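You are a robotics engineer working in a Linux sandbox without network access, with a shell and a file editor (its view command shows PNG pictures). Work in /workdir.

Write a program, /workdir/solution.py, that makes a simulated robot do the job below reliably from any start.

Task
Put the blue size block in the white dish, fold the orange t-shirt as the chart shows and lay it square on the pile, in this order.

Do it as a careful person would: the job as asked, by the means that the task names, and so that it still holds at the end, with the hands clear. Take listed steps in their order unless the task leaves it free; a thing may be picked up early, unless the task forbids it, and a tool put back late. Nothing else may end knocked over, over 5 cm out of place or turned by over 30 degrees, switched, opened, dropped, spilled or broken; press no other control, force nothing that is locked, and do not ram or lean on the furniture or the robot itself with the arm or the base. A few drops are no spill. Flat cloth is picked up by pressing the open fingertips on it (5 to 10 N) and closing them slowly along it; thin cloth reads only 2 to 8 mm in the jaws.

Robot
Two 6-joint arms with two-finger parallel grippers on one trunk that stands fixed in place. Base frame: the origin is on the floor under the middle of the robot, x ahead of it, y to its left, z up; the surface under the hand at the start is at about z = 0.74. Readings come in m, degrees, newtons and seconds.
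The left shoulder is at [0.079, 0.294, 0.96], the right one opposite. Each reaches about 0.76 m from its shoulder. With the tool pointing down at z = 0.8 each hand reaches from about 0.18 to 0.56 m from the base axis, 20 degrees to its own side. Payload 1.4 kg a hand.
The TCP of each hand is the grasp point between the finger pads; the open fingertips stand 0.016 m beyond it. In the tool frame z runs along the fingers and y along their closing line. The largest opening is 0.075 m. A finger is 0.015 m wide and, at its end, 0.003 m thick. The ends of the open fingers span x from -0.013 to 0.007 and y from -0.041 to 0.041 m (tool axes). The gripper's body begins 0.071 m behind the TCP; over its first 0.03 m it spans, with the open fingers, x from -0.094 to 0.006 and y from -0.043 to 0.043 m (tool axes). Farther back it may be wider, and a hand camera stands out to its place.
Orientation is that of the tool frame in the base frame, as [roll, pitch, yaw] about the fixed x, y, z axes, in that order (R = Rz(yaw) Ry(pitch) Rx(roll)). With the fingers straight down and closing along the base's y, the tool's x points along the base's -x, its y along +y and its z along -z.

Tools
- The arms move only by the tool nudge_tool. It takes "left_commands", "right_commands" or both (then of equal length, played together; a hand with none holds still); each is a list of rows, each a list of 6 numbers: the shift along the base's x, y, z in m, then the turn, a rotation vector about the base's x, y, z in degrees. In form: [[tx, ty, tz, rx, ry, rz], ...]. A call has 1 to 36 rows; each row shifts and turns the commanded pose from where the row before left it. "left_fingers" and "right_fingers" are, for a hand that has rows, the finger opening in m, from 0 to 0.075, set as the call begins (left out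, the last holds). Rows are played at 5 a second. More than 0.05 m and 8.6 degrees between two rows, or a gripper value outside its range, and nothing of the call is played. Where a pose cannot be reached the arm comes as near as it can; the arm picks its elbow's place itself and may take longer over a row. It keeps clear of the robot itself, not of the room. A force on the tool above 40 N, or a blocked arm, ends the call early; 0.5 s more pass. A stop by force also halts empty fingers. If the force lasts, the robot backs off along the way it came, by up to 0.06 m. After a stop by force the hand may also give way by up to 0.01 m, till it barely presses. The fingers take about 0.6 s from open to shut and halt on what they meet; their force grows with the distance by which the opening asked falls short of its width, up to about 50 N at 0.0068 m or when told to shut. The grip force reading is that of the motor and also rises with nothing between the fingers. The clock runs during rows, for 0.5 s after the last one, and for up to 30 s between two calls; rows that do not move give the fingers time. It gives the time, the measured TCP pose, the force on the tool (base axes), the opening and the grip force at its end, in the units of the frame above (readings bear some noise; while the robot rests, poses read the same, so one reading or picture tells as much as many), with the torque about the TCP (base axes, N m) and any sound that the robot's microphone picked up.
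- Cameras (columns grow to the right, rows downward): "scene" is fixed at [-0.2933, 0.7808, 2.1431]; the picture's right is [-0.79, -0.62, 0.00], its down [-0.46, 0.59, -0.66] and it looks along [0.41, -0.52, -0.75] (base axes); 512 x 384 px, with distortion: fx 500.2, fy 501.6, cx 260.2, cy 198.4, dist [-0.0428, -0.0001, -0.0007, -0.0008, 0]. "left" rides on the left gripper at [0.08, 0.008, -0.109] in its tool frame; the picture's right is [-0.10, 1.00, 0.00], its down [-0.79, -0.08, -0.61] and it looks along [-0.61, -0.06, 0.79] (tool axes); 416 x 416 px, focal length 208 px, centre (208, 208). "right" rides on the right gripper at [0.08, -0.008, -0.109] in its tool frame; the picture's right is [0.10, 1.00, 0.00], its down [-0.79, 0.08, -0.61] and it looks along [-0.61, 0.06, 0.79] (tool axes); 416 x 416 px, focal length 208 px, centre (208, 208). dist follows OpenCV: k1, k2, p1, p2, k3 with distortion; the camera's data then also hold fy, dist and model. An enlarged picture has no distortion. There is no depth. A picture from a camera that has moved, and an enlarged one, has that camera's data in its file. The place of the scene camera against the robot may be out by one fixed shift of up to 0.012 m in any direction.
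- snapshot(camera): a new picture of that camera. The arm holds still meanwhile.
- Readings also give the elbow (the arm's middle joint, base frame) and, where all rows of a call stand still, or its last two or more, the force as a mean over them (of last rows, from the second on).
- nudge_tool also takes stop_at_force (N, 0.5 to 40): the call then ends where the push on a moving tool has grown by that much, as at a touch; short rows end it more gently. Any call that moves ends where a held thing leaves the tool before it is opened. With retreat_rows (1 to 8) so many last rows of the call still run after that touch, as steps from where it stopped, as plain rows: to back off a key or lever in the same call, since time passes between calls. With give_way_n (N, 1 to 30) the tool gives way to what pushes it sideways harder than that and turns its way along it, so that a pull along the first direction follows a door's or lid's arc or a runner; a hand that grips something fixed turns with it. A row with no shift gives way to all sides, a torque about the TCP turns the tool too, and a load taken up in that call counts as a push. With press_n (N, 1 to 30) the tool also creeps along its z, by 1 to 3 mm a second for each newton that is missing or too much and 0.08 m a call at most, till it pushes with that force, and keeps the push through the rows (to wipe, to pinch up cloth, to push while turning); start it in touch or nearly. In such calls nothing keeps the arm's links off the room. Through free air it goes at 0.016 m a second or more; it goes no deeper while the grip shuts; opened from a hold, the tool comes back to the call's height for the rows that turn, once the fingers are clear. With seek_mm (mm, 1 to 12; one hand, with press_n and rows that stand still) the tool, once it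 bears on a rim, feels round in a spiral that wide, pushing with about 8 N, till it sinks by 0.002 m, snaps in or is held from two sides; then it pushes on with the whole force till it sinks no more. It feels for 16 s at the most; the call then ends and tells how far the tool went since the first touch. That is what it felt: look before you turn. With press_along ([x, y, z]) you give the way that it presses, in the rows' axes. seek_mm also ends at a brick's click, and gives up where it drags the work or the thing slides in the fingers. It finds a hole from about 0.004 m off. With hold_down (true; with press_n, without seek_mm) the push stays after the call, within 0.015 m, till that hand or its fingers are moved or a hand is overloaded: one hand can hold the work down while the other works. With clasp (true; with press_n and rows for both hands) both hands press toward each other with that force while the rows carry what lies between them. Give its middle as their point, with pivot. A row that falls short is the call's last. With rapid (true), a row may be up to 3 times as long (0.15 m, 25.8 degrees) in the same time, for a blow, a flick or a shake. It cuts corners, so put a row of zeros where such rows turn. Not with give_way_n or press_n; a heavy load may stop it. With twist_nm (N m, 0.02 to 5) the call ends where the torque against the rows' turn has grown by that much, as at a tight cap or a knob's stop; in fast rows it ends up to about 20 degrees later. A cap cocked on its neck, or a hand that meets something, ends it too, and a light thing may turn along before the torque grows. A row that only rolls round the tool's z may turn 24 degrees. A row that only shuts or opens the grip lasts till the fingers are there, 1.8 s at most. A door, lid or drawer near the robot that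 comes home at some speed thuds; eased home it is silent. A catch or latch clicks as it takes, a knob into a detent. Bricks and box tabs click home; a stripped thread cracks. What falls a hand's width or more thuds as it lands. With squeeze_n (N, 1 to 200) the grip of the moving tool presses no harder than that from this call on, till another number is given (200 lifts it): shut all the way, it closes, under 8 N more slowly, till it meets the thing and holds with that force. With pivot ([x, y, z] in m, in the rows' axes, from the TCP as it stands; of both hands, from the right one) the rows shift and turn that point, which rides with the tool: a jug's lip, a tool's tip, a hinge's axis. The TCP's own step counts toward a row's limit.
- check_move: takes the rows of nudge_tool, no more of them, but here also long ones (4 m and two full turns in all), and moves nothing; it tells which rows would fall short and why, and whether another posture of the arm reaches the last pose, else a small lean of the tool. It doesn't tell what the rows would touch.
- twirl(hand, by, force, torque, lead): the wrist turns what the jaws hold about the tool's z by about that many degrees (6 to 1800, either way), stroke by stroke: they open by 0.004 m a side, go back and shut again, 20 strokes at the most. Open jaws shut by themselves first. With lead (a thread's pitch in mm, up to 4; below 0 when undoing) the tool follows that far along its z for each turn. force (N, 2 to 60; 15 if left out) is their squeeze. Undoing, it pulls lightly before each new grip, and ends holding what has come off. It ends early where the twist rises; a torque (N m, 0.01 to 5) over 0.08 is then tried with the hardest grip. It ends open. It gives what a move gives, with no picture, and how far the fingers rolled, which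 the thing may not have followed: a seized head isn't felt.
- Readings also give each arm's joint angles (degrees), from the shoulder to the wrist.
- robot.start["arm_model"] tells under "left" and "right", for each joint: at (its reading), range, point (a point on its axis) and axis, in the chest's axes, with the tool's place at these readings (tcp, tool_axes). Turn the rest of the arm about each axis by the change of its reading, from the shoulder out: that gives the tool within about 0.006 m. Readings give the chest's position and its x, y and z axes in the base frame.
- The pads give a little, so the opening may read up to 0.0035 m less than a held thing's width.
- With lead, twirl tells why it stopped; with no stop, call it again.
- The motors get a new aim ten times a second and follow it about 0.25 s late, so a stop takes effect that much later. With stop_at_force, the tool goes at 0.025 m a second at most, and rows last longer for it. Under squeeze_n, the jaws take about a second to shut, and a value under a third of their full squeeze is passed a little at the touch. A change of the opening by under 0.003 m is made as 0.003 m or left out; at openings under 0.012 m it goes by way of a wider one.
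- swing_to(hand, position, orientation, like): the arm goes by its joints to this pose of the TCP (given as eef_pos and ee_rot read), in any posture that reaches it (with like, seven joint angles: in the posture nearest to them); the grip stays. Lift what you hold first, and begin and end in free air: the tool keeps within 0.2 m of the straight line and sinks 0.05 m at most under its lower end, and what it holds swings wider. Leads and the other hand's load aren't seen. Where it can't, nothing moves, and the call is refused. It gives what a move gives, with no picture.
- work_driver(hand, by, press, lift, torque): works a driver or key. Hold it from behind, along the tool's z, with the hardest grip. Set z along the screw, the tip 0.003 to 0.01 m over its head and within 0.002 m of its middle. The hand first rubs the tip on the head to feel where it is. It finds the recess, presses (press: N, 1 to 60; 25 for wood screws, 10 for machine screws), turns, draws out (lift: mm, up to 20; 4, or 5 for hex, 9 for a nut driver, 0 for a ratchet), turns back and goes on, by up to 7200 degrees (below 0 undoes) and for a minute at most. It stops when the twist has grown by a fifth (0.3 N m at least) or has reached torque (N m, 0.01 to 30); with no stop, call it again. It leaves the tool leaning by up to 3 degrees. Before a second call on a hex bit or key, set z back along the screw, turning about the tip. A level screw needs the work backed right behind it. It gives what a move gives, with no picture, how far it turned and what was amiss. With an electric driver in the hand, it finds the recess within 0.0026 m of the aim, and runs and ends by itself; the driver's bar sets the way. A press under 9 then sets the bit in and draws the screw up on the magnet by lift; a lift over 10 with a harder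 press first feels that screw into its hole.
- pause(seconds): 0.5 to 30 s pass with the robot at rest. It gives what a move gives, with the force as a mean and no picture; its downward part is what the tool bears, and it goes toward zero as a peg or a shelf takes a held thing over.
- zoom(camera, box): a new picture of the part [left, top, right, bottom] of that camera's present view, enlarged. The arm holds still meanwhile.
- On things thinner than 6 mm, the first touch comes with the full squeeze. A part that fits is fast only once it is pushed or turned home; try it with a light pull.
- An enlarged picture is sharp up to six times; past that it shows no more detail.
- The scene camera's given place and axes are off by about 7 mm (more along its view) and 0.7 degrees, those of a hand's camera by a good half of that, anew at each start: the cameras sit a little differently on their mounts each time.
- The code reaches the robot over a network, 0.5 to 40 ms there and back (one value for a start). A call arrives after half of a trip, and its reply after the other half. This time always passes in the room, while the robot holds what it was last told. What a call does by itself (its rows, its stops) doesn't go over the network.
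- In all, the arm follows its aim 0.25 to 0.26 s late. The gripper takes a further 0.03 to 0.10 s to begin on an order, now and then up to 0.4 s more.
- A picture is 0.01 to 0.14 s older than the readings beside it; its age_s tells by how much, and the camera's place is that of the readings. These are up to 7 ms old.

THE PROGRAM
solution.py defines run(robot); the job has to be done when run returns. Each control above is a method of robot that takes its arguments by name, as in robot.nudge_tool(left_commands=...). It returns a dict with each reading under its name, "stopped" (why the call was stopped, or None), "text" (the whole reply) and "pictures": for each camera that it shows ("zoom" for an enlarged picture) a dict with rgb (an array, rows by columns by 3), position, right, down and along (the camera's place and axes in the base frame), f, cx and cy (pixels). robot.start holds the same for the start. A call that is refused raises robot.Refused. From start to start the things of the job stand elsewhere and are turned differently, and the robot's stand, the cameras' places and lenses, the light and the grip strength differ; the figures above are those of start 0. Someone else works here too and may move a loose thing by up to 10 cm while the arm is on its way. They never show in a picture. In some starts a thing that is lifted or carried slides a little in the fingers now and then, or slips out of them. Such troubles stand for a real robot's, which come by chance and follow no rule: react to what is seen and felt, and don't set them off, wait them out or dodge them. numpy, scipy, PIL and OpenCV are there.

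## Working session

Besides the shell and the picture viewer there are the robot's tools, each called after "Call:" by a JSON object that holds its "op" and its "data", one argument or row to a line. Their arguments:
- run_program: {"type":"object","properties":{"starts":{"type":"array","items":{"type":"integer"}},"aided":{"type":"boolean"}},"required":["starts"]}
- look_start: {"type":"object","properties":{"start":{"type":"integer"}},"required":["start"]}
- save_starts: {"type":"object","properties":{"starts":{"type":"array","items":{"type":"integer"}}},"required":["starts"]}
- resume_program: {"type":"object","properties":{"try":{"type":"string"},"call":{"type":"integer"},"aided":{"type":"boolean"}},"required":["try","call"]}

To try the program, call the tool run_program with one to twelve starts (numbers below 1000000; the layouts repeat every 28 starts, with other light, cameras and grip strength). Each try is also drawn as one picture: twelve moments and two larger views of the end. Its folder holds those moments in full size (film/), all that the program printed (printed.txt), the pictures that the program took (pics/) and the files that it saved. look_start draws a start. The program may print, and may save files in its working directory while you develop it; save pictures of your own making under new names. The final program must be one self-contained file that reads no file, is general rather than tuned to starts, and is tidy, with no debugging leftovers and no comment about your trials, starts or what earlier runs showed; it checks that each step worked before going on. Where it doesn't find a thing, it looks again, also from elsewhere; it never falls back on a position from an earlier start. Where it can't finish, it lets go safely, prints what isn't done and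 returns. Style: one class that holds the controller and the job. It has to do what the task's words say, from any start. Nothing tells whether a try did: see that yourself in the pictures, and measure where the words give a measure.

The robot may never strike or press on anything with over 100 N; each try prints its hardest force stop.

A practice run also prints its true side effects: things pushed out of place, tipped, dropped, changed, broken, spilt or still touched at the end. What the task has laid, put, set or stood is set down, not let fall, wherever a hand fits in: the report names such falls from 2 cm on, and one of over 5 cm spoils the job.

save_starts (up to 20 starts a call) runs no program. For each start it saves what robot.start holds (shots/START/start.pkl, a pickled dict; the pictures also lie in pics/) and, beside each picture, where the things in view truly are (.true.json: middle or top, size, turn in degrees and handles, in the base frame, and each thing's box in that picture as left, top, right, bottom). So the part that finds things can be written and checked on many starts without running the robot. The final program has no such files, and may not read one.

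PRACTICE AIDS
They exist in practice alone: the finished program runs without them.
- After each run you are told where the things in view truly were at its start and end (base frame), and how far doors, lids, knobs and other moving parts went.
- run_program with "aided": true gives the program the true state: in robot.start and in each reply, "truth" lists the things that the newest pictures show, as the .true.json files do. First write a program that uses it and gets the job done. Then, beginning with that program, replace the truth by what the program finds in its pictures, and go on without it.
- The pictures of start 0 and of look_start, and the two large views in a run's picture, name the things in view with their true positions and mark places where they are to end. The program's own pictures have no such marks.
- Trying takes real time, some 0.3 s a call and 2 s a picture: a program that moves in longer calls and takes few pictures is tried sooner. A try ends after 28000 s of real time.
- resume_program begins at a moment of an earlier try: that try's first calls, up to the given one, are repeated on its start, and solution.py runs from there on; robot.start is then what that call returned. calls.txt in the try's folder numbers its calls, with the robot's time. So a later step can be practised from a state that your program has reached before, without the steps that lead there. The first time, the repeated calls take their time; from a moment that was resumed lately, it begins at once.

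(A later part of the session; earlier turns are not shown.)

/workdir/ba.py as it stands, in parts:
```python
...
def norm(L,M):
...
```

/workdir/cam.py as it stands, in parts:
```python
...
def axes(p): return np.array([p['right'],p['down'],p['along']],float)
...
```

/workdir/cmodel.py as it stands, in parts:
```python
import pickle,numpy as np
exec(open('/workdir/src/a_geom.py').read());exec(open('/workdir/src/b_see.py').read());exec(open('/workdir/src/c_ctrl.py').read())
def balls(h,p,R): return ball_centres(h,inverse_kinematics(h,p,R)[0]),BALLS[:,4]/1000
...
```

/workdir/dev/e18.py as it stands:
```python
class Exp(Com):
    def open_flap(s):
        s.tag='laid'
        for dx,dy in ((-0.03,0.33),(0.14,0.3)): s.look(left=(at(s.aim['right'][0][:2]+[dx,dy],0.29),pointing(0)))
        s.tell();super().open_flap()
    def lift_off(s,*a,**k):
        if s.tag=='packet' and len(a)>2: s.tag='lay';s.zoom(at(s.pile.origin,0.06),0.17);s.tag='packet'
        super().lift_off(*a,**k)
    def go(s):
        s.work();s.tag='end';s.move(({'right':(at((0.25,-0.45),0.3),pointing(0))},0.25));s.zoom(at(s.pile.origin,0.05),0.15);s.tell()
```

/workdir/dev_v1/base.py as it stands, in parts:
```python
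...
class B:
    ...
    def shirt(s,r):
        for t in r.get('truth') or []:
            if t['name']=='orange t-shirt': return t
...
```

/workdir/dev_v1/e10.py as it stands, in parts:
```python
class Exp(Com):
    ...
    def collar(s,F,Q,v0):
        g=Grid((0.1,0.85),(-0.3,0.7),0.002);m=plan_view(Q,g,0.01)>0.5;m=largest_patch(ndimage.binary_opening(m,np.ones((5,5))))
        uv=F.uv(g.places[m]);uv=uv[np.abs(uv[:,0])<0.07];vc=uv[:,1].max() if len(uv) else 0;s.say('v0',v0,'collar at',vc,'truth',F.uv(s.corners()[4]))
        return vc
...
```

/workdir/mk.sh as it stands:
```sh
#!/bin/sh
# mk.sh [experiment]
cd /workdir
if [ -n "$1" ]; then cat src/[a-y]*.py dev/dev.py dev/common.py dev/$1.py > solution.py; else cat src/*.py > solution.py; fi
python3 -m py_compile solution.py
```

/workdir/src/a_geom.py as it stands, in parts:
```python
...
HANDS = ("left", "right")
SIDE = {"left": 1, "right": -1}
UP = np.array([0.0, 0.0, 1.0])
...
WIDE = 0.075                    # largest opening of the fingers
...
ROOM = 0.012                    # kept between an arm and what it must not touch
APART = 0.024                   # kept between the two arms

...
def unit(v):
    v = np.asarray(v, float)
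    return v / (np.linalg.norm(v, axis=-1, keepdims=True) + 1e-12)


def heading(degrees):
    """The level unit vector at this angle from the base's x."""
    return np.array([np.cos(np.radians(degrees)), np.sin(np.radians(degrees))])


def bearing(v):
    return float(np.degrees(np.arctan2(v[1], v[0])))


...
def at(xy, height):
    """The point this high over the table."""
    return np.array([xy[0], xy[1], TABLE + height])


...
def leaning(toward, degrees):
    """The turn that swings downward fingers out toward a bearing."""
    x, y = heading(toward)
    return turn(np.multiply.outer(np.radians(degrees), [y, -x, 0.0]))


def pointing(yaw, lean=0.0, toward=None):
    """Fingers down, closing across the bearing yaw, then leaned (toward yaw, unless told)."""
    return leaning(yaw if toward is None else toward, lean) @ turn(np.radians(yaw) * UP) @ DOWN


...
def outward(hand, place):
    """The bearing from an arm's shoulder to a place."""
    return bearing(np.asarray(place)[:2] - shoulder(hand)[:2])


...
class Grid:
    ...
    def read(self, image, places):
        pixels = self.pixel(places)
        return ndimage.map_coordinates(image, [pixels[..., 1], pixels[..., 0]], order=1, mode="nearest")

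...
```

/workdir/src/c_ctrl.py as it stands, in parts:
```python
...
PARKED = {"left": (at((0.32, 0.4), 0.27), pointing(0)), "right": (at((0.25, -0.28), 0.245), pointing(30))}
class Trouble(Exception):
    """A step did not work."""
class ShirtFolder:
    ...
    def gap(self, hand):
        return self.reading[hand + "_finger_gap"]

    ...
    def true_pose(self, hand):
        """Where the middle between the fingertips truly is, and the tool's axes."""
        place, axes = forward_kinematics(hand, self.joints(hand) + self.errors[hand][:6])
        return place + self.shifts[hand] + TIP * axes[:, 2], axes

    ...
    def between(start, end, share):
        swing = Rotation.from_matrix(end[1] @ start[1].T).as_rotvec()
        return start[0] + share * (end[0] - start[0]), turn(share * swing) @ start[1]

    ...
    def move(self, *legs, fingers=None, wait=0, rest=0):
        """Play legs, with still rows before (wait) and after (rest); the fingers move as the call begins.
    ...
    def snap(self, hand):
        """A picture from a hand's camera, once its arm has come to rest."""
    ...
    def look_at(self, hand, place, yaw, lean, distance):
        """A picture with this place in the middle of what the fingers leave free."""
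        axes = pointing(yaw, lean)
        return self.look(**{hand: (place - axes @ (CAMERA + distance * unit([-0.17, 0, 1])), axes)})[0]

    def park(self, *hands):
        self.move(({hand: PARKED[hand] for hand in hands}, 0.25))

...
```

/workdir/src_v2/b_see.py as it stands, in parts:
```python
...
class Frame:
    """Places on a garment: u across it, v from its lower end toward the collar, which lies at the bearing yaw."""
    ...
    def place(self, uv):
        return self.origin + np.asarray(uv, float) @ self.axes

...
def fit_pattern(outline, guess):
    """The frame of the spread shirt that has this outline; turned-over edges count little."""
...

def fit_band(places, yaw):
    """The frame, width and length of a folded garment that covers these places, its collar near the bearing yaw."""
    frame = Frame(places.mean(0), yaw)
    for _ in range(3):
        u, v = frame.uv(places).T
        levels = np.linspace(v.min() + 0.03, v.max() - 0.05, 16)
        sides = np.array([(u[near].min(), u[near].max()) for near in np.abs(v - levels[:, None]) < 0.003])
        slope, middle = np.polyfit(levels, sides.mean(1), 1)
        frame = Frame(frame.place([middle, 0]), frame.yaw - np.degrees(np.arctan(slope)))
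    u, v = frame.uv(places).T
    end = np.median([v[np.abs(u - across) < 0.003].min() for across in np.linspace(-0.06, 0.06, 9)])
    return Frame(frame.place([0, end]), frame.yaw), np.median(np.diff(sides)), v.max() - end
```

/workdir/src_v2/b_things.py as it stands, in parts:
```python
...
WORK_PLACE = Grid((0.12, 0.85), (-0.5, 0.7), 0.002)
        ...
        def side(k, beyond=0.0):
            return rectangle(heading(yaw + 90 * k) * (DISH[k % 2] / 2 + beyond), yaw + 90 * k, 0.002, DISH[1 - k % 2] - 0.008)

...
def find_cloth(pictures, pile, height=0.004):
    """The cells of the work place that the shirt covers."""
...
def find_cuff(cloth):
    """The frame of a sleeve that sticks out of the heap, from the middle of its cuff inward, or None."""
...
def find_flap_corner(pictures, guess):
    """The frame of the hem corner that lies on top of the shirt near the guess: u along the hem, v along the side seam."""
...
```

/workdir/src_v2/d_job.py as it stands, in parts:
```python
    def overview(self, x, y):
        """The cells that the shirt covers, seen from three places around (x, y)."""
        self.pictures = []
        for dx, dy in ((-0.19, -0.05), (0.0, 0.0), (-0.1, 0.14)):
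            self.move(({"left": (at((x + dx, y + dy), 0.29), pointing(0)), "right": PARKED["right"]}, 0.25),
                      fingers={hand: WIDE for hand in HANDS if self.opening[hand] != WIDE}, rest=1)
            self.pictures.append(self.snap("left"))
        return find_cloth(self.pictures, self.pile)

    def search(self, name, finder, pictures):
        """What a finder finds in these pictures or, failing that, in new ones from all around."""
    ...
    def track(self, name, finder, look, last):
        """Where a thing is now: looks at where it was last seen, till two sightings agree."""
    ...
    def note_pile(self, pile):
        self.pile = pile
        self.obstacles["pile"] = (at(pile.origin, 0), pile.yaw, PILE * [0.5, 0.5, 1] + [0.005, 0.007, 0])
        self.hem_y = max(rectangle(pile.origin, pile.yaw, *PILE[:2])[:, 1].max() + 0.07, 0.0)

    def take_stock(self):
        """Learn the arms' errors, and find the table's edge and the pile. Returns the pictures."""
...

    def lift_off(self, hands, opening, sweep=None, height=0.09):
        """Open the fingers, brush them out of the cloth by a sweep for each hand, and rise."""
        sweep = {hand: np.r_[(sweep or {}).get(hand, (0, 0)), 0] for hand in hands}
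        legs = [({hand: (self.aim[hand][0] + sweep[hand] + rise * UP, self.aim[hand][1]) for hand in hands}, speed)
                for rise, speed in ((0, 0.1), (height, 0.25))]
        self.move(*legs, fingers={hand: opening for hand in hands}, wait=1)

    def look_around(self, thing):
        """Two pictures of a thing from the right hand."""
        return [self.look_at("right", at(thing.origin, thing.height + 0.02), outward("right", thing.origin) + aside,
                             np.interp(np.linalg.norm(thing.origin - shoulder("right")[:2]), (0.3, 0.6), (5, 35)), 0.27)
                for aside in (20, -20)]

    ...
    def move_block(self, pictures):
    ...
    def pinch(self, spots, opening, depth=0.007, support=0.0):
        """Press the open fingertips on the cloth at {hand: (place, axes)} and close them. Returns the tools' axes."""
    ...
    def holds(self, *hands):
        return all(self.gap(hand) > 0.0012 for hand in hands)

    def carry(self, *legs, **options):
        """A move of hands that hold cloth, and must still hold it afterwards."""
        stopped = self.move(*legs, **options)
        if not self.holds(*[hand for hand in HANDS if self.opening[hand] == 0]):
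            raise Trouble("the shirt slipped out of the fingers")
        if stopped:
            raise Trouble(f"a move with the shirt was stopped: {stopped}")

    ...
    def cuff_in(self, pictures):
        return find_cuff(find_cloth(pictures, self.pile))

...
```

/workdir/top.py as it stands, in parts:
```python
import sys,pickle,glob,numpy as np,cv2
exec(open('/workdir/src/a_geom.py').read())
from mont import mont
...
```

```bash
cd /workdir && cat > sub.py <<'EOF'
def sub(f,a,b,n=1):
    f='/workdir/'+f;s=open(f).read();assert s.count(a)>=1,(f,a);open(f,'w').write(s.replace(a,b) if n==0 else s.replace(a,b,n))
def cut(f,a,b,new):
    """replace from marker a up to (not including) marker b (None: the end)"""
    f='/workdir/'+f;s=open(f).read();i=s.index(a);j=len(s) if b is None else s.index(b,i+1);open(f,'w').write(s[:i]+new+s[j:])
EOF
cat > src/e_cloth.py <<'EOF'
    def carry(self, *legs, rest=0):
        """A move of hands that hold cloth, and must still hold it afterwards."""
        stopped = self.move(*legs, rest=rest)
        if not self.holds(*[hand for hand in HANDS if self.opening[hand] == 0]):
            raise Trouble("the shirt slipped out of the fingers")
        if stopped:
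            raise Trouble(f"a move with the shirt was stopped: {stopped}")

    def take(self, find_spots, opening, depth=0.007, thickness=(0.0012, 0.02)):
        """Pinch the cloth at the spots that a look finds, till each hand holds this much of it. Returns the tools' axes."""
        for attempt in range(4):
            spots = find_spots()
            tools = self.pinch(spots, opening, depth)
            gaps = [self.gap(hand) for hand in spots]
            if max(gaps) < thickness[1] and min(gaps) > (thickness[0] if attempt < 2 else 0.0012):
                return tools
            self.lift_off(spots, opening)
            opening += 0.005 if max(gaps) < thickness[1] else -0.005
        raise Trouble("the shirt could not be pinched")

    # ------------------------------------------------------------ spreading

    def cuff_in(self, pictures):
        return find_cuff(find_cloth(pictures, self.pile))

    def sleeve_spot(self):
        def look(cuff):
            return [self.look_at("left", at((max(cuff.origin[0], 0.2), cuff.origin[1]), 0), cuff.yaw, -10, 0.3)]

        self.cuff = self.track("sleeve", self.cuff_in, look, self.cuff)
        return {"left": (self.cuff.place([-0.026, 0.03]), pointing(self.cuff.yaw))}

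    def hem_spot(self):
        """The end of the shirt that trails farthest from the left hand."""
        x = self.aim["left"][0][0]
        for y in (0.01, -0.04):
            cloth = find_cloth(self.look(right=(at((x - 0.02, self.hem_y + y), 0.205), pointing(60, 30))), self.pile)
            if cloth.any():
                outline = WORK_PLACE.outline(cloth)
                far = np.linalg.norm(outline - self.aim["left"][0][:2], axis=1)
                tip = outline[far > far.max() - 0.005].mean(0)
                near = WORK_PLACE.places[cloth & (np.linalg.norm(WORK_PLACE.places - tip, axis=-1) < 0.05)]
                inward = unit(near.mean(0) - tip)
                return {"right": (tip + 0.02 * inward, pointing(np.clip(bearing(inward), 50, 100)))}
        raise Trouble("the shirt's hem was not found")

    def shake_out(self):
        """Hang the shirt from a sleeve, draw it out, and lay it down stretched from that sleeve to the far hem corner."""
        self.park("right")
        self.take(self.sleeve_spot, 0.035)
        x, y = max(0.38, self.edge + 0.14), self.hem_y - 0.1

        def left(dy, height):
            return {"left": (at((x, y + dy), height), pointing(0))}, 0.25

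        self.carry(({"left": (at(self.aim["left"][0], 0.135), pointing(0))}, 0.25), left(0.1, 0.535), left(0, 0.595), rest=2)
        self.carry(left(0.1, 0.515), left(0.22, 0.465), left(0.36, 0.365), left(0.56, 0.185))
        self.take(self.hem_spot, 0.055)

        def both(place, yaw, span, height):
            return {"right": (at(place, height), pointing(50)),
                    "left": (at(place + span * heading(yaw), height), pointing(yaw - 70))}

        end = np.array([max(self.edge + 0.125, 0.335), self.hem_y + np.interp(self.hem_y, (0.07, 0.13), (0.06, 0.02))])
        start = np.array([max(end[0] - 0.14, 0.2), end[1] + 0.15])
        self.carry((both(np.array([0.33, end[1] + 0.02]), 88, 0.42, 0.265), 0.25),
                   (both(np.array([0.28, end[1] + 0.04]), 88, 0.53, 0.4), 0.2))
        span = np.linalg.norm(self.true_pose("left")[0] - self.true_pose("right")[0]) - 0.005
        self.carry((both(start, 88, span, 0.4), 0.2), (both(start, 88, span, 0.335), 0.15), rest=1)
        self.carry(*[(both(start + share * (end - start), 88 - 40 * share, span, height), 0.25)
                     for share, height in ((0.2, 0.285), (0.5, 0.205), (0.8, 0.095), (1, 0.02))])
        self.lift_off(["left"], WIDE, height=0.12)

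    def open_flap(self):
        """Take the hem corner that lies folded over the diagonal, turn it over, and draw the shirt flat by both corners."""
        near, near_tool = self.aim["right"]
        guess = Frame(near[:2] + [-0.013, 0.305], 0)

        def corner_spot():
            corner = find_flap_corner(self.look(left=(at(guess.origin + [0.01, 0], 0.13), pointing(0))), guess)
            return {"left": (corner.place([0.016, 0.019]), pointing(-42))}

        tools = dict(self.take(corner_spot, 0.03, depth=0.003, thickness=(0.0012, 0.0038)), right=near_tool)
        x = min(0.49, self.edge + 0.28)
        self.shirt = Frame((x, self.hem_y - 0.015), bearing([near[0] + 0.14 - x, 0.4]))
        corners = {hand: self.shirt.place([0.146 * SIDE[hand], 0.015]) for hand in HANDS}
        starts = {hand: self.aim[hand][0][:2] for hand in HANDS}

        def both(share, height, drawn):
            goals = {"left": corners["left"] + [0, 0.05 * (1 - drawn)], "right": corners["right"]}
            shares = {"left": share, "right": drawn}
            return {hand: (at(starts[hand] + shares[hand] * (goals[hand] - starts[hand]), height if hand == "left" else 0.02),
                           tools[hand]) for hand in HANDS}, 0.15

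        self.carry(both(0.08, 0.06, 0), both(0.45, 0.11, 0), both(0.8, 0.07, 0), both(1, 0.03, 0.2), both(1, 0.014, 1))
        self.lift_off(HANDS, WIDE, height=0.12)

    # ------------------------------------------------------------ folding

    def look_at_shirt(self, middle):
        """The cells that the shirt covers; its middle is expected at this (u, v)."""
        cloth = self.overview(*self.shirt.place(middle))
        if cloth.sum() * WORK_PLACE.step ** 2 < 0.03:
            raise Trouble("the shirt was not seen where it was laid")
        return cloth

    def take_side(self, side, look):
        """Pinch hem corner and sleeve tip on the near (-1) or far (1) side. Returns their (u, v) and the tools' axes."""
        tips = {}

        def find_spots():
            places = WORK_PLACE.places[look() & (WORK_PLACE.places[..., 0] > max(self.edge + 0.01, 0.2))]
            uv = self.shirt.uv(places)
            hem, sleeve = uv[uv[:, 1] < 0.1], uv[uv[:, 1] > 0.2]
            if min(len(hem), len(sleeve)) == 0:
                raise Trouble("the shirt does not lie spread")
            tips.update(right=hem[(hem @ [side, -0.7]).argmax()], left=sleeve[(sleeve @ [side, 0.2]).argmax()])
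            spots = {"right": self.shirt.place(tips["right"] + [-0.013 * side, 0.014]),
                     "left": self.shirt.place(tips["left"] + [-0.015 * side, 0])}
            return {hand: (spots[hand], pointing(outward(hand, spots[hand]), 25) if side > 0
                           else pointing(self.shirt.yaw - 90 - 90 * SIDE[hand])) for hand in HANDS}

        return tips, self.take(find_spots, 0.044)

    def turn_side_over(self, side, lands, tools):
        """Swing the held side over, to these (u, v), and let go."""
        starts = {hand: self.shirt.uv(self.aim[hand][0]) for hand in HANDS}

        def swung(hand, share):
            way = lands[hand] - starts[hand]
            height = 0.002 + 0.012 * share + 0.35 * abs(way[0]) * np.sin(np.pi * share)
            return at(self.shirt.place(starts[hand] + way * (1 - np.cos(np.pi * share)) / 2), height), tools[hand]

        self.carry(*[({hand: swung(hand, share) for hand in HANDS}, 0.2) for share in np.arange(1, 7) / 6])
        self.lift_off(HANDS, 0.03, {"right": -side * 0.025 * self.shirt.axes[0]})

    def fold_near_side(self):
        """Draw the shirt within reach of both hands by its near side, and fold that in."""
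        def look():
            cloth = self.look_at_shirt([-0.01, 0.24])
            self.shirt = fit_pattern(WORK_PLACE.outline(cloth)[::2], self.shirt)
            return cloth

        tips, tools = self.take_side(-1, look)
        sleeve_u, sleeve_v = np.clip(tips["left"], (-0.26, 0.33), (-0.19, 0.38))
        self.shirt = Frame((0.405 - 0.1 * self.hem_y, self.hem_y - 0.015), 88 - 20 * self.hem_y)
        grips = {"right": (-0.14, 0.014), "left": (sleeve_u + 0.022, sleeve_v)}
        self.carry(({hand: (at(self.aim[hand][0], 0.014), tools[hand]) for hand in HANDS}, 0.1),
                   ({hand: (at(self.shirt.place(grips[hand]), 0.014), tools[hand]) for hand in HANDS}, 0.15))
        self.turn_side_over(-1, {"right": (-0.04, 0.014), "left": (-0.261 - sleeve_u, sleeve_v + 0.005)}, tools)

    def fold_far_side(self):
        """Fold the far side in, so far that the shirt gets as wide as the pile, and a little narrower at the hem."""
        seen = {}

        def look():
            cloth = self.look_at_shirt([0.03, 0.24])
            u, v = self.shirt.uv(WORK_PLACE.places[cloth]).T
            seen["edge"] = np.median(extent(u, v, [0.05, 0.07, 0.09, 0.3, 0.34, 0.38])[0].reshape(2, 3), axis=1)
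            seen["hem"] = np.median(extent(v, u, np.linspace(-0.04, 0.08, 7))[0])
            return cloth

        tips, tools = self.take_side(1, look)
        hem_fold, sleeve_fold = seen["edge"] + [0.17, 0.2]
        self.turn_side_over(1, {"right": (2 * hem_fold - tips["right"][0] + 0.04, seen["hem"] + 0.022),
                                "left": (2 * sleeve_fold - tips["left"][0] + 0.042, tips["left"][1] - 0.012)}, tools)

    def take_end(self, middle, half_span, opening, yaws):
        """Take the lower end of the folded shirt with both hands. Returns its length and the tools' axes."""
        seen = {}

        def find_spots():
            self.shirt, width, seen["length"] = fit_band(WORK_PLACE.places[self.look_at_shirt([0.01, middle])], self.shirt.yaw)
            yaw = self.shirt.yaw
            tools = {"right": leaning(yaw, 12) @ pointing(yaw - 90 + yaws["right"], 20),
                     "left": leaning(yaw, 8) @ pointing(yaw - 90 + yaws["left"])}
            return {hand: (self.shirt.place([half_span * SIDE[hand], 0.017]), tools[hand]) for hand in HANDS}

        tools = self.take(find_spots, opening, depth=0.01, thickness=(0.0028, 0.02))
        return seen["length"], tools

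    def fold_in_half(self):
        """Lift the hem, draw the shirt toward the pile by it, and lay it up to the collar."""
        length, tools = self.take_end(0.24, 0.064, 0.052, {"right": 25, "left": -30})
        strip = self.shirt

        def both(v, height):
            return {hand: (at(strip.place([0.067 * SIDE[hand], v]), height), tools[hand]) for hand in HANDS}, 0.15

        crease = max(self.hem_y - 0.035, 0.0) - strip.origin[1]
        self.carry(both(-0.02, 0.075), both(crease - 0.145, 0.175), rest=1)
        crease = self.collar_of(strip, crease + 0.244) - 0.244
        way = length - 0.289
        self.carry(both(crease - 0.02, 0.175), both(crease + 0.45 * way, 0.145), both(crease + 0.8 * way, 0.075),
                   both(crease + way, 0.028))
        self.lift_off(HANDS, 0.02, dict.fromkeys(HANDS, 0.05 * strip.axes[1]))
        self.shirt = Frame(strip.place([0, crease]), strip.yaw)

    def collar_of(self, strip, expected):
        """How far along the strip its collar ends: as the right hand sees it, unless the hanging part hides it."""
        u, v = strip.uv(WORK_PLACE.places[find_cloth([self.snap("right")], self.pile, 0.008)]).T
        seen = v[np.abs(u) < 0.08].max(initial=-1)
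        return seen if abs(seen - expected) < 0.025 else expected

    def look_at_pile(self):
        return [self.look(right=(at(self.pile.origin + shift, 0.29), pointing(yaw)), left=PARKED["left"])[0]
                for shift, yaw in (((0.0, 0.0), 0), ((-0.1, 0.08), 0), ((-0.06, -0.08), 15))]

    def stack(self):
        """Lift the folded shirt by its crease, turn it, and lay it face up on the pile, collar first."""
        self.note_pile(self.search("pile", find_pile, self.look_at_pile()))
        half_span = 0.075
        length, tools = self.take_end(0.16, half_span, 0.048, {"right": 20, "left": -40})
        packet, goal = self.shirt, Frame(self.pile.place([0, -length / 2]), self.pile.yaw)
        last = {"left": pointing(goal.yaw + 35), "right": pointing(goal.yaw + 60)}

        def both(v, height):
            return {hand: (at(packet.place([half_span * SIDE[hand], v]), height), tools[hand]) for hand in HANDS}, 0.15

        def turned(share):
            middle = packet.origin * (1 - share) + goal.place([0, 0.28]) * share
            across = half_span * heading((packet.yaw - 90) * (1 - share) + (goal.yaw + 90) * share)
            return {hand: (at(middle + SIDE[hand] * across, 0.29), self.between((middle, tools[hand]), (middle, last[hand]), share)[1])
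                    for hand in HANDS}, 0.15

        def over_pile(v, height):
            return {hand: (at(goal.place([-half_span * SIDE[hand], v]), height), last[hand]) for hand in HANDS}, 0.1

        self.carry(both(0.02, 0.085), both(0.025, 0.185), both(0.0, 0.29))
        self.carry(*[turned(share) for share in (0.25, 0.5, 0.75, 1)], rest=3)
        self.carry(over_pile(0.26, 0.24), over_pile(0.195, 0.2), over_pile(0.14, 0.155), over_pile(0.085, 0.1),
                   over_pile(0.04, 0.066))
        self.lift_off(HANDS, 0.02, dict.fromkeys(HANDS, -0.04 * goal.axes[1]))

    def work(self):
        pictures = self.take_stock()
        self.move_block(pictures)
        self.cuff = self.search("sleeve", self.cuff_in, pictures)
        for step in (self.shake_out, self.open_flap, self.fold_near_side, self.fold_far_side, self.fold_in_half, self.stack):
            step()
        self.look_at_pile()
EOF
python3 - <<'EOF'
from sub import *
cut('src/b_see.py','def fit_band',None,'''def extent(values, others, levels):
    """The least and the greatest of the values, among the places whose other coordinate is at each of these levels."""
    near = np.abs(others - np.asarray(levels, float)[:, None]) < 0.003
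    values = np.ma.array(np.broadcast_to(values, near.shape), mask=~near)
    return values.min(1).filled(0), values.max(1).filled(0)


def fit_band(places, yaw):
    """The frame, width and length of a folded garment that covers these places, its collar near the bearing yaw."""
    frame = Frame(places.mean(0), yaw)
    for _ in range(3):
        u, v = frame.uv(places).T
        levels = np.linspace(v.min() + 0.03, v.max() - 0.05, 16)
        left, right = extent(u, v, levels)
        slope, middle = np.polyfit(levels, (left + right) / 2, 1)
        frame = Frame(frame.place([middle, 0]), frame.yaw - np.degrees(np.arctan(slope)))
    u, v = frame.uv(places).T
    end = np.median(extent(v, u, np.linspace(-0.06, 0.06, 9))[0])
    return Frame(frame.place([0, end]), frame.yaw), np.median(right - left), v.max() - end
''')
d='src/d_job.py'
cut(d,'    def carry(self',None,'')
sub(d,'        self.pictures = []','        pictures = []');sub(d,'self.pictures.append','pictures.append');sub(d,'find_cloth(self.pictures','find_cloth(pictures')
EOF
./mk.sh e18 && V='strip|packet' python3 dry.py 18 5 2>&1 | sed -E 's/ +/ /g; s/\b0\././g' | cut -c1-170 | grep -v "r \[ *.25 -.28"
```

```text
18 13 185 edge .27 hem .132
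#61 t138.1 strip | l [.457 .129 .733] y-35 l-5 t4 | r [.329 .139 .733] y21 l35 t11 CL n17 24/12/12
#62 t139.4 strip | l [.457 .129 .723] y-33 l-3 t0 | r [.329 .139 .723] y22 l35 t11 CL n4 24/12/45
PINCH strip (.052, .01) [('l', 3.0), ('r', 3.0)]
#63 t142.9 strip | l [ .445 -.053 .915] y-38 l20 t3 | r [ .311 -.042 .915] y22 l36 t11 CL n15 24/12/12
#64 t146.6 strip | l [.473 .284 .768] y-35 l-8 t7 | r [.339 .295 .768] y25 l40 t14 CL n16 24/22/12
#65 t148.3 strip | l [.477 .334 .858] y-35 l-3 t5 | r [.343 .345 .858] y38 l52 t25 CL n6 24/23/12
#72 t162.8 packet | l [.466 .107 .733] y-45 l-3 t5 | r [.317 .119 .733] y16 l23 t11 CL n16 24/12/12
#73 t164.1 packet | l [.466 .107 .723] y-45 l2 t2 | r [.317 .119 .723] y16 l23 t11 CL n4 24/12/47
PINCH packet (.048, .01) [('l', 3.0), ('r', 3.0)]
#74 t167.4 packet | l [.465 .09 1.03 ] y-31 l21 t2 | r [.315 .102 1.03 ] y22 l32 t22 CL n14 24/12/12
#75 t172.1 packet | l [ .63 -.035 1.03 ] y28 l37 t-48 | r [ .588 -.179 1.03 ] y47 l30 t-21 CL n21 24/174/12
#76 t176.2 packet | l [.399 .031 .806] y20 l-3 t-2 | r [ .358 -.113 .806] y45 l4 t1 CL n18 24/121/12
#77 t177.7 packet | l [.361 .042 .896] y20 l-3 t-2 | r [ .319 -.102 .896] y45 l4 t1 CL n5 24/87/53
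5 10 188 edge .157 hem .022
#61 t141.1 strip | l [.468 .02 .733] y-49 l3 t3 | r [.34 .026 .733] y22 l28 t9 CL n18 24/26/12
#62 t142.2 strip | l [.468 .02 .723] y-51 l3 t0 | r [.34 .026 .723] y18 l25 t7 CL n3 24/31/12
PINCH strip (.052, .01) [('l', 3.0), ('r', 3.0)]
#63 t145.1 strip | l [ .464 -.148 .915] y-48 l36 t5 | r [ .33 -.142 .915] y22 l36 t12 CL n12 24/26/12
#64 t148.8 strip | l [.478 .19 .768] y-48 l2 t5 | r [.344 .195 .768] y24 l31 t11 CL n16 24/34/12
#65 t150.5 strip | l [.48 .24 .858] y-48 l4 t6 | r [.346 .245 .858] y25 l33 t12 CL n6 24/35/12
#72 t164.8 packet | l [.478 .014 .733] y-44 l5 t6 | r [.328 .02 .733] y18 l28 t11 CL n16 24/17/12
#73 t165.9 packet | l [.478 .014 .723] y-46 l5 t4 | r [.328 .02 .723] y18 l24 t11 CL n3 24/22/12
PINCH packet (.048, .01) [('l', 3.0), ('r', 3.0)]
#74 t168.8 packet | l [ .477 -.003 1.03 ] y-51 l31 t7 | r [.327 .003 1.03 ] y20 l36 t15 CL n12 24/17/12
#75 t173.1 packet | l [ .475 -.09 1.03 ] y37 l9 t-33 | r [ .465 -.24 1.03 ] y57 l9 t-10 CL n19 23/175/12
#76 t177.2 packet | l [ .236 -.073 .806] y32 l-2 t-5 | r [ .225 -.223 .806] y55 l5 t5 CL n18 24/16/12
#77 t181.3 packet | l [ .196 -.071 .896] y34 l-0 t-7 | r [ .185 -.22 .896] y52 l1 t7 CL n18 21/2/60
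```

```bash
cd /workdir && python3 - <<'EOF'
from sub import *
cut('src/d_job.py','    def lift_off','    def look_around','''    def lift_off(self, hands, opening, sweep=None, height=0.09):
        """Open the fingers, brush them out of the cloth by a sweep for each hand, and rise."""
        ends = {hand: self.aim[hand][0] + np.r_[(sweep or {}).get(hand, (0, 0)), 0] for hand in hands}
        legs = [({hand: (np.maximum(ends[hand] + rise * UP, [NEAREST, -1, 0]), self.aim[hand][1]) for hand in hands}, speed)
                for rise, speed in ((0, 0.1), (height, 0.25))]
        self.move(*legs, fingers=dict.fromkeys(hands, opening), wait=1)

''')
sub('src/a_geom.py','APART = 0.024','NEAREST = 0.21                  # the least x at which fingers on the table keep clear of the trunk\nAPART = 0.024')
EOF
./mk.sh e18 && python3 dry.py 0 1 2 3 4 5 6 7 8 9 10 18 2>&1 | sed -E 's/ +/ /g; s/\b0\././g' | cut -c1-170
```

```text
0 12 184 edge .157 hem .13
#26 t51.4 shake | l [.38 .03 1.335] y11 l55 t-67 | r [ .25 -.28 .985] y30 l0 t-0 CL n31 269/30/2
1 10 184 edge .157 hem .049
2 11 185 edge .27 hem .005
3 8 185 edge .17 hem .086
4 8 185 edge .157 hem .0
5 11 186 edge .157 hem .022
6 10 182 edge .22 hem .051
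7 9 181 edge .17 hem .0
#48 t105.2 flat | l [.184 .332 .754] y-122 l40 t-61 | r [.266 .004 .754] y86 l0 t-0 CL n12 101/5/41
8 9 182 edge .17 hem .0
#48 t105.6 flat | l [.184 .332 .754] y-122 l40 t-61 | r [.266 .004 .754] y86 l-0 t-0 CL n12 101/5/41
9 9 183 edge .22 hem .0
10 11 181 edge .17 hem .0
#48 t105.0 flat | l [.184 .332 .754] y-122 l40 t-61 | r [.266 .004 .754] y86 l-0 t0 CL n12 101/5/41
18 13 185 edge .27 hem .132
```

```bash
cd /workdir && python3 - <<'EOF'
from sub import *
sub('src/e_cloth.py','Frame((0.405 - 0.1 * self.hem_y, self.hem_y - 0.015), 88 - 20 * self.hem_y)','Frame((0.41 - 0.13 * self.hem_y, self.hem_y - 0.015), 86 - 10 * self.hem_y)')
EOF
./mk.sh e18 && python3 dry.py 7 18 2>&1 | sed -E 's/ +/ /g; s/\b0\././g' | cut -c1-170
```

```text
7 10 179 edge .17 hem .0
18 11 186 edge .27 hem .132
```

Call:
{"op": "run_program", "data": {
  "starts": [0,1,2,3,4,5,6,7,8,9,10,18],
  "aided": true
}}

```text
start 0: the program ran to its end; ended at 282 s after 161 calls; force stops 0; side effects: none; picture: runs/028_start0/film.png
truly, at the start (base frame, m): blue size block middle [0.284, -0.052, 0.791], turned -78.0 degrees; white dish top [0.57, -0.211, 0.744], turned -86.0 degrees; orange t-shirt middle [0.4, 0.198, 0.762], its own corners (two of the hem, then the upper outer ends) [[0.355, 0.185, 0.746], [0.371, 0.196, 0.741], [0.457, 0.143, 0.741], [0.287, 0.295, 0.743]], the middle of its top edge [0.463, 0.262, 0.742], 21% lying open; folded orange t-shirt middle [0.319, -0.051, 0.771], turned -83.0 degrees; folded orange t-shirt middle [0.331, -0.041, 0.75], turned -85.0 degrees; white dish middle [0.57, -0.211, 0.751], turned -86.0 degrees; folding chart middle [0.741, -0.091, 0.873], turned -92.0 degrees
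truly, at the end (base frame, m): blue size block middle [0.567, -0.209, 0.754], turned -87.0 degrees; white dish top [0.57, -0.211, 0.744], turned -86.0 degrees; orange t-shirt middle [0.305, -0.05, 0.799], its own corners (two of the hem, then the upper outer ends) [[0.38, 0.051, 0.784], [0.367, -0.124, 0.804], [0.347, -0.015, 0.816], [0.368, -0.045, 0.797]], the middle of its top edge [0.419, 0.006, 0.783], 25% lying open; yellow cloth middle [0.377, 0.719, 0.757], its own corners [[0.457, 0.797, 0.743], [0.441, 0.756, 0.743], [0.286, 0.663, 0.743], [0.302, 0.802, 0.743]], 35% lying open

start 1: the program ran to its end; ended at 253 s after 126 calls; force stops 0; side effects: none; picture: runs/028_start1/film.png
truly, at the start (base frame, m): blue size block middle [0.288, -0.155, 0.791], turned -68.0 degrees; white dish top [0.55, -0.18, 0.744], turned -90.0 degrees; orange t-shirt middle [0.417, 0.228, 0.762], its own corners (two of the hem, then the upper outer ends) [[0.369, 0.227, 0.746], [0.388, 0.233, 0.741], [0.457, 0.159, 0.741], [0.332, 0.35, 0.744]], the middle of its top edge [0.494, 0.273, 0.742], 21% lying open; folded orange t-shirt middle [0.322, -0.149, 0.771], turned -73.0 degrees; folded orange t-shirt middle [0.331, -0.136, 0.75], turned -76.0 degrees; white dish middle [0.55, -0.18, 0.751], turned -90.0 degrees
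truly, at the end (base frame, m): orange t-shirt middle [0.431, 0.25, 0.749], its own corners (two of the hem, then the upper outer ends) [[0.527, -0.012, 0.753], [0.369, 0.038, 0.749], [0.41, 0.371, 0.759], [0.426, 0.375, 0.771]], the middle of its top edge [0.442, 0.462, 0.742], 51% lying open; folded orange t-shirt middle [0.332, -0.138, 0.75], turned -77.0 degrees; folded orange t-shirt middle [0.321, -0.158, 0.771], turned -77.0 degrees; folding chart middle [0.718, -0.077, 0.873], turned -91.0 degrees; white dish middle [0.55, -0.18, 0.751], turned -90.0 degrees
<run_path>.Trouble: the shirt could not be pinched

start 2: the program ran to its end; ended at 262 s after 134 calls; force stops 1, the hardest at 40 N; side effects: none; picture: runs/028_start2/film.png
truly, at the start (base frame, m): blue size block middle [0.42, -0.168, 0.791], turned -93.0 degrees; white dish top [0.694, -0.183, 0.744], turned -83.0 degrees; orange t-shirt middle [0.589, 0.2, 0.762], its own corners (two of the hem, then the upper outer ends) [[0.545, 0.216, 0.746], [0.565, 0.216, 0.741], [0.603, 0.121, 0.741], [0.555, 0.345, 0.743]], the middle of its top edge [0.678, 0.215, 0.742], 21% lying open; folded orange t-shirt middle [0.454, -0.176, 0.771], turned -97.0 degrees; folded orange t-shirt middle [0.463, -0.18, 0.75], turned -100.0 degrees; white dish middle [0.694, -0.183, 0.751], turned -83.0 degrees
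truly, at the end (base frame, m): blue size block middle [0.689, -0.175, 0.754], turned -73.0 degrees; white dish top [0.695, -0.184, 0.744], turned -83.0 degrees; orange t-shirt middle [0.428, 0.211, 0.749], its own corners (two of the hem, then the upper outer ends) [[0.464, -0.033, 0.756], [0.414, 0.008, 0.757], [0.412, 0.353, 0.755], [0.427, 0.34, 0.774]], the middle of its top edge [0.453, 0.426, 0.742], 48% lying open; folded orange t-shirt middle [0.454, -0.177, 0.771], turned -98.0 degrees; folded orange t-shirt middle [0.464, -0.18, 0.75], turned -100.0 degrees; white dish middle [0.695, -0.184, 0.751], turned -83.0 degrees; folding chart middle [0.874, -0.131, 0.873], turned -95.0 degrees
<run_path>.Trouble: the shirt could not be pinched

start 3: the program ran to its end; ended at 274 s after 156 calls; force stops 0; side effects: none; picture: runs/028_start3/film.png
truly, at the start (base frame, m): blue size block middle [0.323, -0.114, 0.791], turned -70.0 degrees; white dish top [0.587, -0.16, 0.744], turned -79.0 degrees; orange t-shirt middle [0.353, 0.189, 0.762], its own corners (two of the hem, then the upper outer ends) [[0.307, 0.199, 0.746], [0.327, 0.201, 0.741], [0.376, 0.112, 0.741], [0.301, 0.328, 0.743]], the middle of its top edge [0.439, 0.214, 0.742], 21% lying open; folded orange t-shirt middle [0.357, -0.109, 0.771], turned -75.0 degrees; folded orange t-shirt middle [0.367, -0.096, 0.75], turned -78.0 degrees; white dish middle [0.587, -0.16, 0.751], turned -79.0 degrees
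truly, at the end (base frame, m): blue size block middle [0.583, -0.158, 0.754], turned -79.0 degrees; white dish top [0.587, -0.16, 0.744], turned -79.0 degrees; orange t-shirt middle [0.339, -0.119, 0.798], its own corners (two of the hem, then the upper outer ends) [[0.391, -0.02, 0.787], [0.456, -0.135, 0.789], [0.392, -0.114, 0.813], [0.386, -0.117, 0.8]], the middle of its top edge [0.462, -0.086, 0.783], 28% lying open; folded orange t-shirt middle [0.357, -0.109, 0.771], turned -75.0 degrees; yellow cloth middle [0.427, 0.719, 0.757], its own corners [[0.507, 0.797, 0.743], [0.491, 0.756, 0.743], [0.336, 0.663, 0.743], [0.352, 0.802, 0.743]], 35% lying open; folded orange t-shirt middle [0.367, -0.096, 0.75], turned -78.0 degrees

start 4: the program ran to its end; ended at 100 s after 52 calls; force stops 1, the hardest at 40 N; side effects: club tee is still touched; picture: runs/028_start4/film.png
truly, at the start (base frame, m): blue size block middle [0.293, -0.258, 0.791], turned -72.0 degrees; white dish top [0.56, -0.222, 0.744], turned -91.0 degrees; orange t-shirt middle [0.365, 0.081, 0.762], its own corners (two of the hem, then the upper outer ends) [[0.321, 0.098, 0.746], [0.341, 0.097, 0.741], [0.378, 0.002, 0.741], [0.332, 0.226, 0.743]], the middle of its top edge [0.454, 0.095, 0.742], 21% lying open; folded orange t-shirt middle [0.327, -0.253, 0.771], turned -77.0 degrees; folded orange t-shirt middle [0.338, -0.24, 0.75], turned -79.0 degrees; white dish middle [0.56, -0.222, 0.751], turned -91.0 degrees; folding chart middle [0.733, -0.221, 0.873], turned -93.0 degrees
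truly, at the end (base frame, m): blue size block middle [0.56, -0.223, 0.754], turned -90.0 degrees; white dish top [0.56, -0.222, 0.744], turned -91.0 degrees; orange t-shirt middle [0.389, 0.018, 0.961], its own corners (two of the hem, then the upper outer ends) [[0.349, 0.102, 0.882], [0.319, -0.098, 0.743], [0.419, 0.065, 0.757], [0.36, 0.006, 1.231]], the middle of its top edge [0.334, 0.077, 1.009], 13% lying open; folded orange t-shirt middle [0.327, -0.253, 0.771], turned -77.0 degrees; folded orange t-shirt middle [0.338, -0.24, 0.75], turned -79.0 degrees; white dish middle [0.56, -0.222, 0.751], turned -91.0 degrees
<run_path>.Trouble: a move with the shirt was stopped: stopped in row 7 (left hand): the force on the tool passed its limit at 40 N (the readings are

start 5: the program ran to its end; ended at 329 s after 200 calls; force stops 1, the hardest at 40 N; side effects: none; picture: runs/028_start5/film.png
truly, at the start (base frame, m): blue size block middle [0.279, -0.148, 0.791], turned -89.0 degrees; white dish top [0.54, -0.167, 0.744], turned -98.0 degrees; orange t-shirt middle [0.307, 0.169, 0.762], its own corners (two of the hem, then the upper outer ends) [[0.26, 0.161, 0.746], [0.278, 0.171, 0.741], [0.358, 0.107, 0.741], [0.206, 0.278, 0.743]], the middle of its top edge [0.376, 0.226, 0.742], 21% lying open; folded orange t-shirt middle [0.313, -0.154, 0.771], turned -94.0 degrees; folded orange t-shirt middle [0.323, -0.154, 0.75], turned -96.0 degrees; white dish middle [0.54, -0.167, 0.751], turned -98.0 degrees
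truly, at the end (base frame, m): blue size block middle [0.541, -0.165, 0.754], turned -100.0 degrees; orange t-shirt middle [0.282, -0.152, 0.799], its own corners (two of the hem, then the upper outer ends) [[0.375, -0.105, 0.786], [0.326, -0.207, 0.802], [0.345, -0.128, 0.797], [0.317, -0.153, 0.801]], the middle of its top edge [0.411, -0.104, 0.783], 26% lying open; folded orange t-shirt middle [0.313, -0.159, 0.771], turned -94.0 degrees; folded orange t-shirt middle [0.323, -0.155, 0.75], turned -96.0 degrees; yellow cloth middle [0.378, 0.719, 0.757], its own corners [[0.458, 0.797, 0.743], [0.441, 0.756, 0.743], [0.286, 0.663, 0.743], [0.302, 0.802, 0.743]], 35% lying open

start 6: the program ran to its end; ended at 290 s after 166 calls; force stops 3, the hardest at 40 N; side effects: none; picture: runs/028_start6/film.png
truly, at the start (base frame, m): blue size block middle [0.356, -0.117, 0.791], turned -87.0 degrees; white dish top [0.623, -0.213, 0.744], turned -68.0 degrees; orange t-shirt middle [0.477, 0.188, 0.762], its own corners (two of the hem, then the upper outer ends) [[0.43, 0.191, 0.746], [0.449, 0.196, 0.741], [0.511, 0.116, 0.741], [0.404, 0.317, 0.743]], the middle of its top edge [0.558, 0.226, 0.742], 21% lying open; folded orange t-shirt middle [0.39, -0.121, 0.771], turned -92.0 degrees; folded orange t-shirt middle [0.399, -0.12, 0.75], turned -95.0 degrees
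truly, at the end (base frame, m): blue size block middle [0.61, -0.217, 0.754], turned -66.0 degrees; white dish top [0.623, -0.213, 0.744], turned -68.0 degrees; orange t-shirt middle [0.359, -0.12, 0.797], its own corners (two of the hem, then the upper outer ends) [[0.457, -0.079, 0.787], [0.461, -0.2, 0.792], [0.4, -0.119, 0.808], [0.409, -0.123, 0.795]], the middle of its top edge [0.471, -0.072, 0.787], 25% lying open; folded orange t-shirt middle [0.381, -0.134, 0.771], turned -93.0 degrees; folded orange t-shirt middle [0.397, -0.124, 0.75], turned -95.0 degrees; yellow cloth middle [0.478, 0.719, 0.757], its own corners [[0.558, 0.797, 0.743], [0.541, 0.756, 0.743], [0.386, 0.663, 0.743], [0.402, 0.802, 0.743]], 35% lying open

start 7: the program ran to its end; ended at 274 s after 149 calls; force stops 2, the hardest at 40 N; side effects: none; picture: runs/028_start7/film.png
truly, at the start (base frame, m): blue size block middle [0.348, -0.192, 0.791], turned -85.0 degrees; white dish top [0.622, -0.335, 0.744], turned -112.0 degrees; orange t-shirt middle [0.416, 0.055, 0.762], its own corners (two of the hem, then the upper outer ends) [[0.369, 0.053, 0.746], [0.387, 0.06, 0.741], [0.457, -0.014, 0.741], [0.33, 0.176, 0.744]], the middle of its top edge [0.492, 0.101, 0.742], 21% lying open; folded orange t-shirt middle [0.383, -0.195, 0.771], turned -90.0 degrees; folded orange t-shirt middle [0.392, -0.191, 0.75], turned -92.0 degrees
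truly, at the end (base frame, m): blue size block middle [0.616, -0.332, 0.754], turned -110.0 degrees; orange t-shirt middle [0.452, 0.2, 0.748], its own corners (two of the hem, then the upper outer ends) [[0.508, -0.032, 0.757], [0.346, 0.032, 0.763], [0.448, 0.306, 0.758], [0.456, 0.311, 0.777]], the middle of its top edge [0.456, 0.411, 0.742], 52% lying open; folded orange t-shirt middle [0.384, -0.197, 0.771], turned -89.0 degrees; folded orange t-shirt middle [0.392, -0.192, 0.75], turned -92.0 degrees; white dish middle [0.622, -0.335, 0.751], turned -112.0 degrees; folding chart middle [0.827, -0.228, 0.873], turned -95.0 degrees
<run_path>.Trouble: the shirt could not be pinched

start 8: the program ran to its end; ended at 262 s after 140 calls; force stops 0; side effects: none; picture: runs/028_start8/film.png
truly, at the start (base frame, m): blue size block middle [0.314, -0.212, 0.791], turned -95.0 degrees; white dish top [0.596, -0.114, 0.744], turned -90.0 degrees; orange t-shirt middle [0.48, 0.174, 0.762], its own corners (two of the hem, then the upper outer ends) [[0.437, 0.193, 0.746], [0.456, 0.191, 0.741], [0.487, 0.094, 0.741], [0.457, 0.32, 0.743]], the middle of its top edge [0.569, 0.181, 0.742], 21% lying open; folded orange t-shirt middle [0.348, -0.222, 0.771], turned -100.0 degrees; folded orange t-shirt middle [0.357, -0.226, 0.75], turned -103.0 degrees; white dish middle [0.596, -0.114, 0.751], turned -90.0 degrees
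truly, at the end (base frame, m): blue size block middle [0.598, -0.111, 0.754], turned -92.0 degrees; white dish top [0.596, -0.114, 0.744], turned -90.0 degrees; orange t-shirt middle [0.456, 0.231, 0.757], its own corners (two of the hem, then the upper outer ends) [[0.6, 0.166, 0.757], [0.643, 0.076, 0.748], [0.42, 0.166, 0.792], [0.402, 0.453, 0.76]], the middle of its top edge [0.391, 0.263, 0.751], 34% lying open; white dish middle [0.596, -0.114, 0.751], turned -90.0 degrees; folding chart middle [0.77, -0.107, 0.873], turned -91.0 degrees; folded orange t-shirt middle [0.357, -0.226, 0.75], turned -103.0 degrees; folded orange t-shirt middle [0.348, -0.222, 0.771], turned -100.0 degrees
<run_path>.Trouble: the shirt could not be pinched

start 9: the program ran to its end; ended at 249 s after 128 calls; force stops 1, the hardest at 40 N; side effects: none; picture: runs/028_start9/film.png
truly, at the start (base frame, m): blue size block middle [0.365, -0.237, 0.791], turned -83.0 degrees; white dish top [0.626, -0.211, 0.744], turned -81.0 degrees; orange t-shirt middle [0.509, 0.139, 0.762], its own corners (two of the hem, then the upper outer ends) [[0.462, 0.133, 0.746], [0.48, 0.141, 0.741], [0.556, 0.074, 0.741], [0.413, 0.252, 0.744]], the middle of its top edge [0.581, 0.191, 0.742], 21% lying open; folded orange t-shirt middle [0.399, -0.239, 0.771], turned -88.0 degrees; folded orange t-shirt middle [0.408, -0.234, 0.75], turned -91.0 degrees; white dish middle [0.626, -0.211, 0.751], turned -81.0 degrees
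truly, at the end (base frame, m): blue size block middle [0.623, -0.21, 0.754], turned -82.0 degrees; white dish top [0.626, -0.211, 0.744], turned -81.0 degrees; orange t-shirt middle [0.427, 0.187, 0.75], its own corners (two of the hem, then the upper outer ends) [[0.468, -0.024, 0.746], [0.319, 0.069, 0.754], [0.448, 0.312, 0.749], [0.404, 0.307, 0.781]], the middle of its top edge [0.456, 0.4, 0.742], 43% lying open; folded orange t-shirt middle [0.399, -0.239, 0.771], turned -88.0 degrees; folded orange t-shirt middle [0.408, -0.234, 0.75], turned -91.0 degrees; white dish middle [0.626, -0.211, 0.751], turned -81.0 degrees; folding chart middle [0.809, -0.208, 0.873], turned -89.0 degrees
<run_path>.Trouble: the shirt could not be pinched

start 10: the program ran to its end; ended at 272 s after 146 calls; force stops 2, the hardest at 40 N; side effects: none; picture: runs/028_start10/film.png
truly, at the start (base frame, m): blue size block middle [0.336, -0.214, 0.791], turned -98.0 degrees; white dish top [0.598, -0.186, 0.744], turned -90.0 degrees; orange t-shirt middle [0.438, 0.18, 0.762], its own corners (two of the hem, then the upper outer ends) [[0.392, 0.19, 0.746], [0.412, 0.192, 0.741], [0.461, 0.103, 0.741], [0.387, 0.319, 0.743]], the middle of its top edge [0.524, 0.205, 0.742], 21% lying open; folded orange t-shirt middle [0.369, -0.225, 0.771], turned -103.0 degrees; folded orange t-shirt middle [0.378, -0.228, 0.75], turned -106.0 degrees; white dish middle [0.598, -0.186, 0.751], turned -90.0 degrees
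truly, at the end (base frame, m): blue size block middle [0.592, -0.184, 0.754], turned -91.0 degrees; white dish top [0.598, -0.186, 0.744], turned -90.0 degrees; orange t-shirt middle [0.422, 0.184, 0.75], its own corners (two of the hem, then the upper outer ends) [[0.446, -0.055, 0.748], [0.393, 0.011, 0.763], [0.431, 0.323, 0.751], [0.4, 0.295, 0.778]], the middle of its top edge [0.462, 0.397, 0.742], 45% lying open; folded orange t-shirt middle [0.369, -0.225, 0.771], turned -103.0 degrees; folded orange t-shirt middle [0.378, -0.228, 0.75], turned -106.0 degrees; white dish middle [0.598, -0.186, 0.751], turned -90.0 degrees; folding chart middle [0.768, -0.1, 0.873], turned -87.0 degrees
<run_path>.Trouble: the shirt could not be pinched

start 18: the program ran to its end; ended at 296 s after 163 calls; force stops 0; side effects: none; picture: runs/028_start18/film.png
truly, at the start (base frame, m): blue size block middle [0.427, -0.051, 0.791], turned -102.0 degrees; white dish top [0.7, -0.203, 0.744], turned -91.0 degrees; orange t-shirt middle [0.532, 0.275, 0.762], its own corners (two of the hem, then the upper outer ends) [[0.488, 0.257, 0.746], [0.504, 0.269, 0.741], [0.595, 0.225, 0.741], [0.409, 0.358, 0.743]], the middle of its top edge [0.587, 0.345, 0.742], 21% lying open; folded orange t-shirt middle [0.459, -0.064, 0.771], turned -106.0 degrees; folded orange t-shirt middle [0.469, -0.064, 0.75], turned -109.0 degrees
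truly, at the end (base frame, m): blue size block middle [0.698, -0.199, 0.754], turned -90.0 degrees; white dish top [0.7, -0.203, 0.744], turned -91.0 degrees; orange t-shirt middle [0.449, -0.094, 0.795], its own corners (two of the hem, then the upper outer ends) [[0.56, -0.05, 0.791], [0.505, -0.206, 0.772], [0.497, -0.126, 0.793], [0.502, -0.094, 0.799]], the middle of its top edge [0.579, -0.122, 0.783], 31% lying open
```

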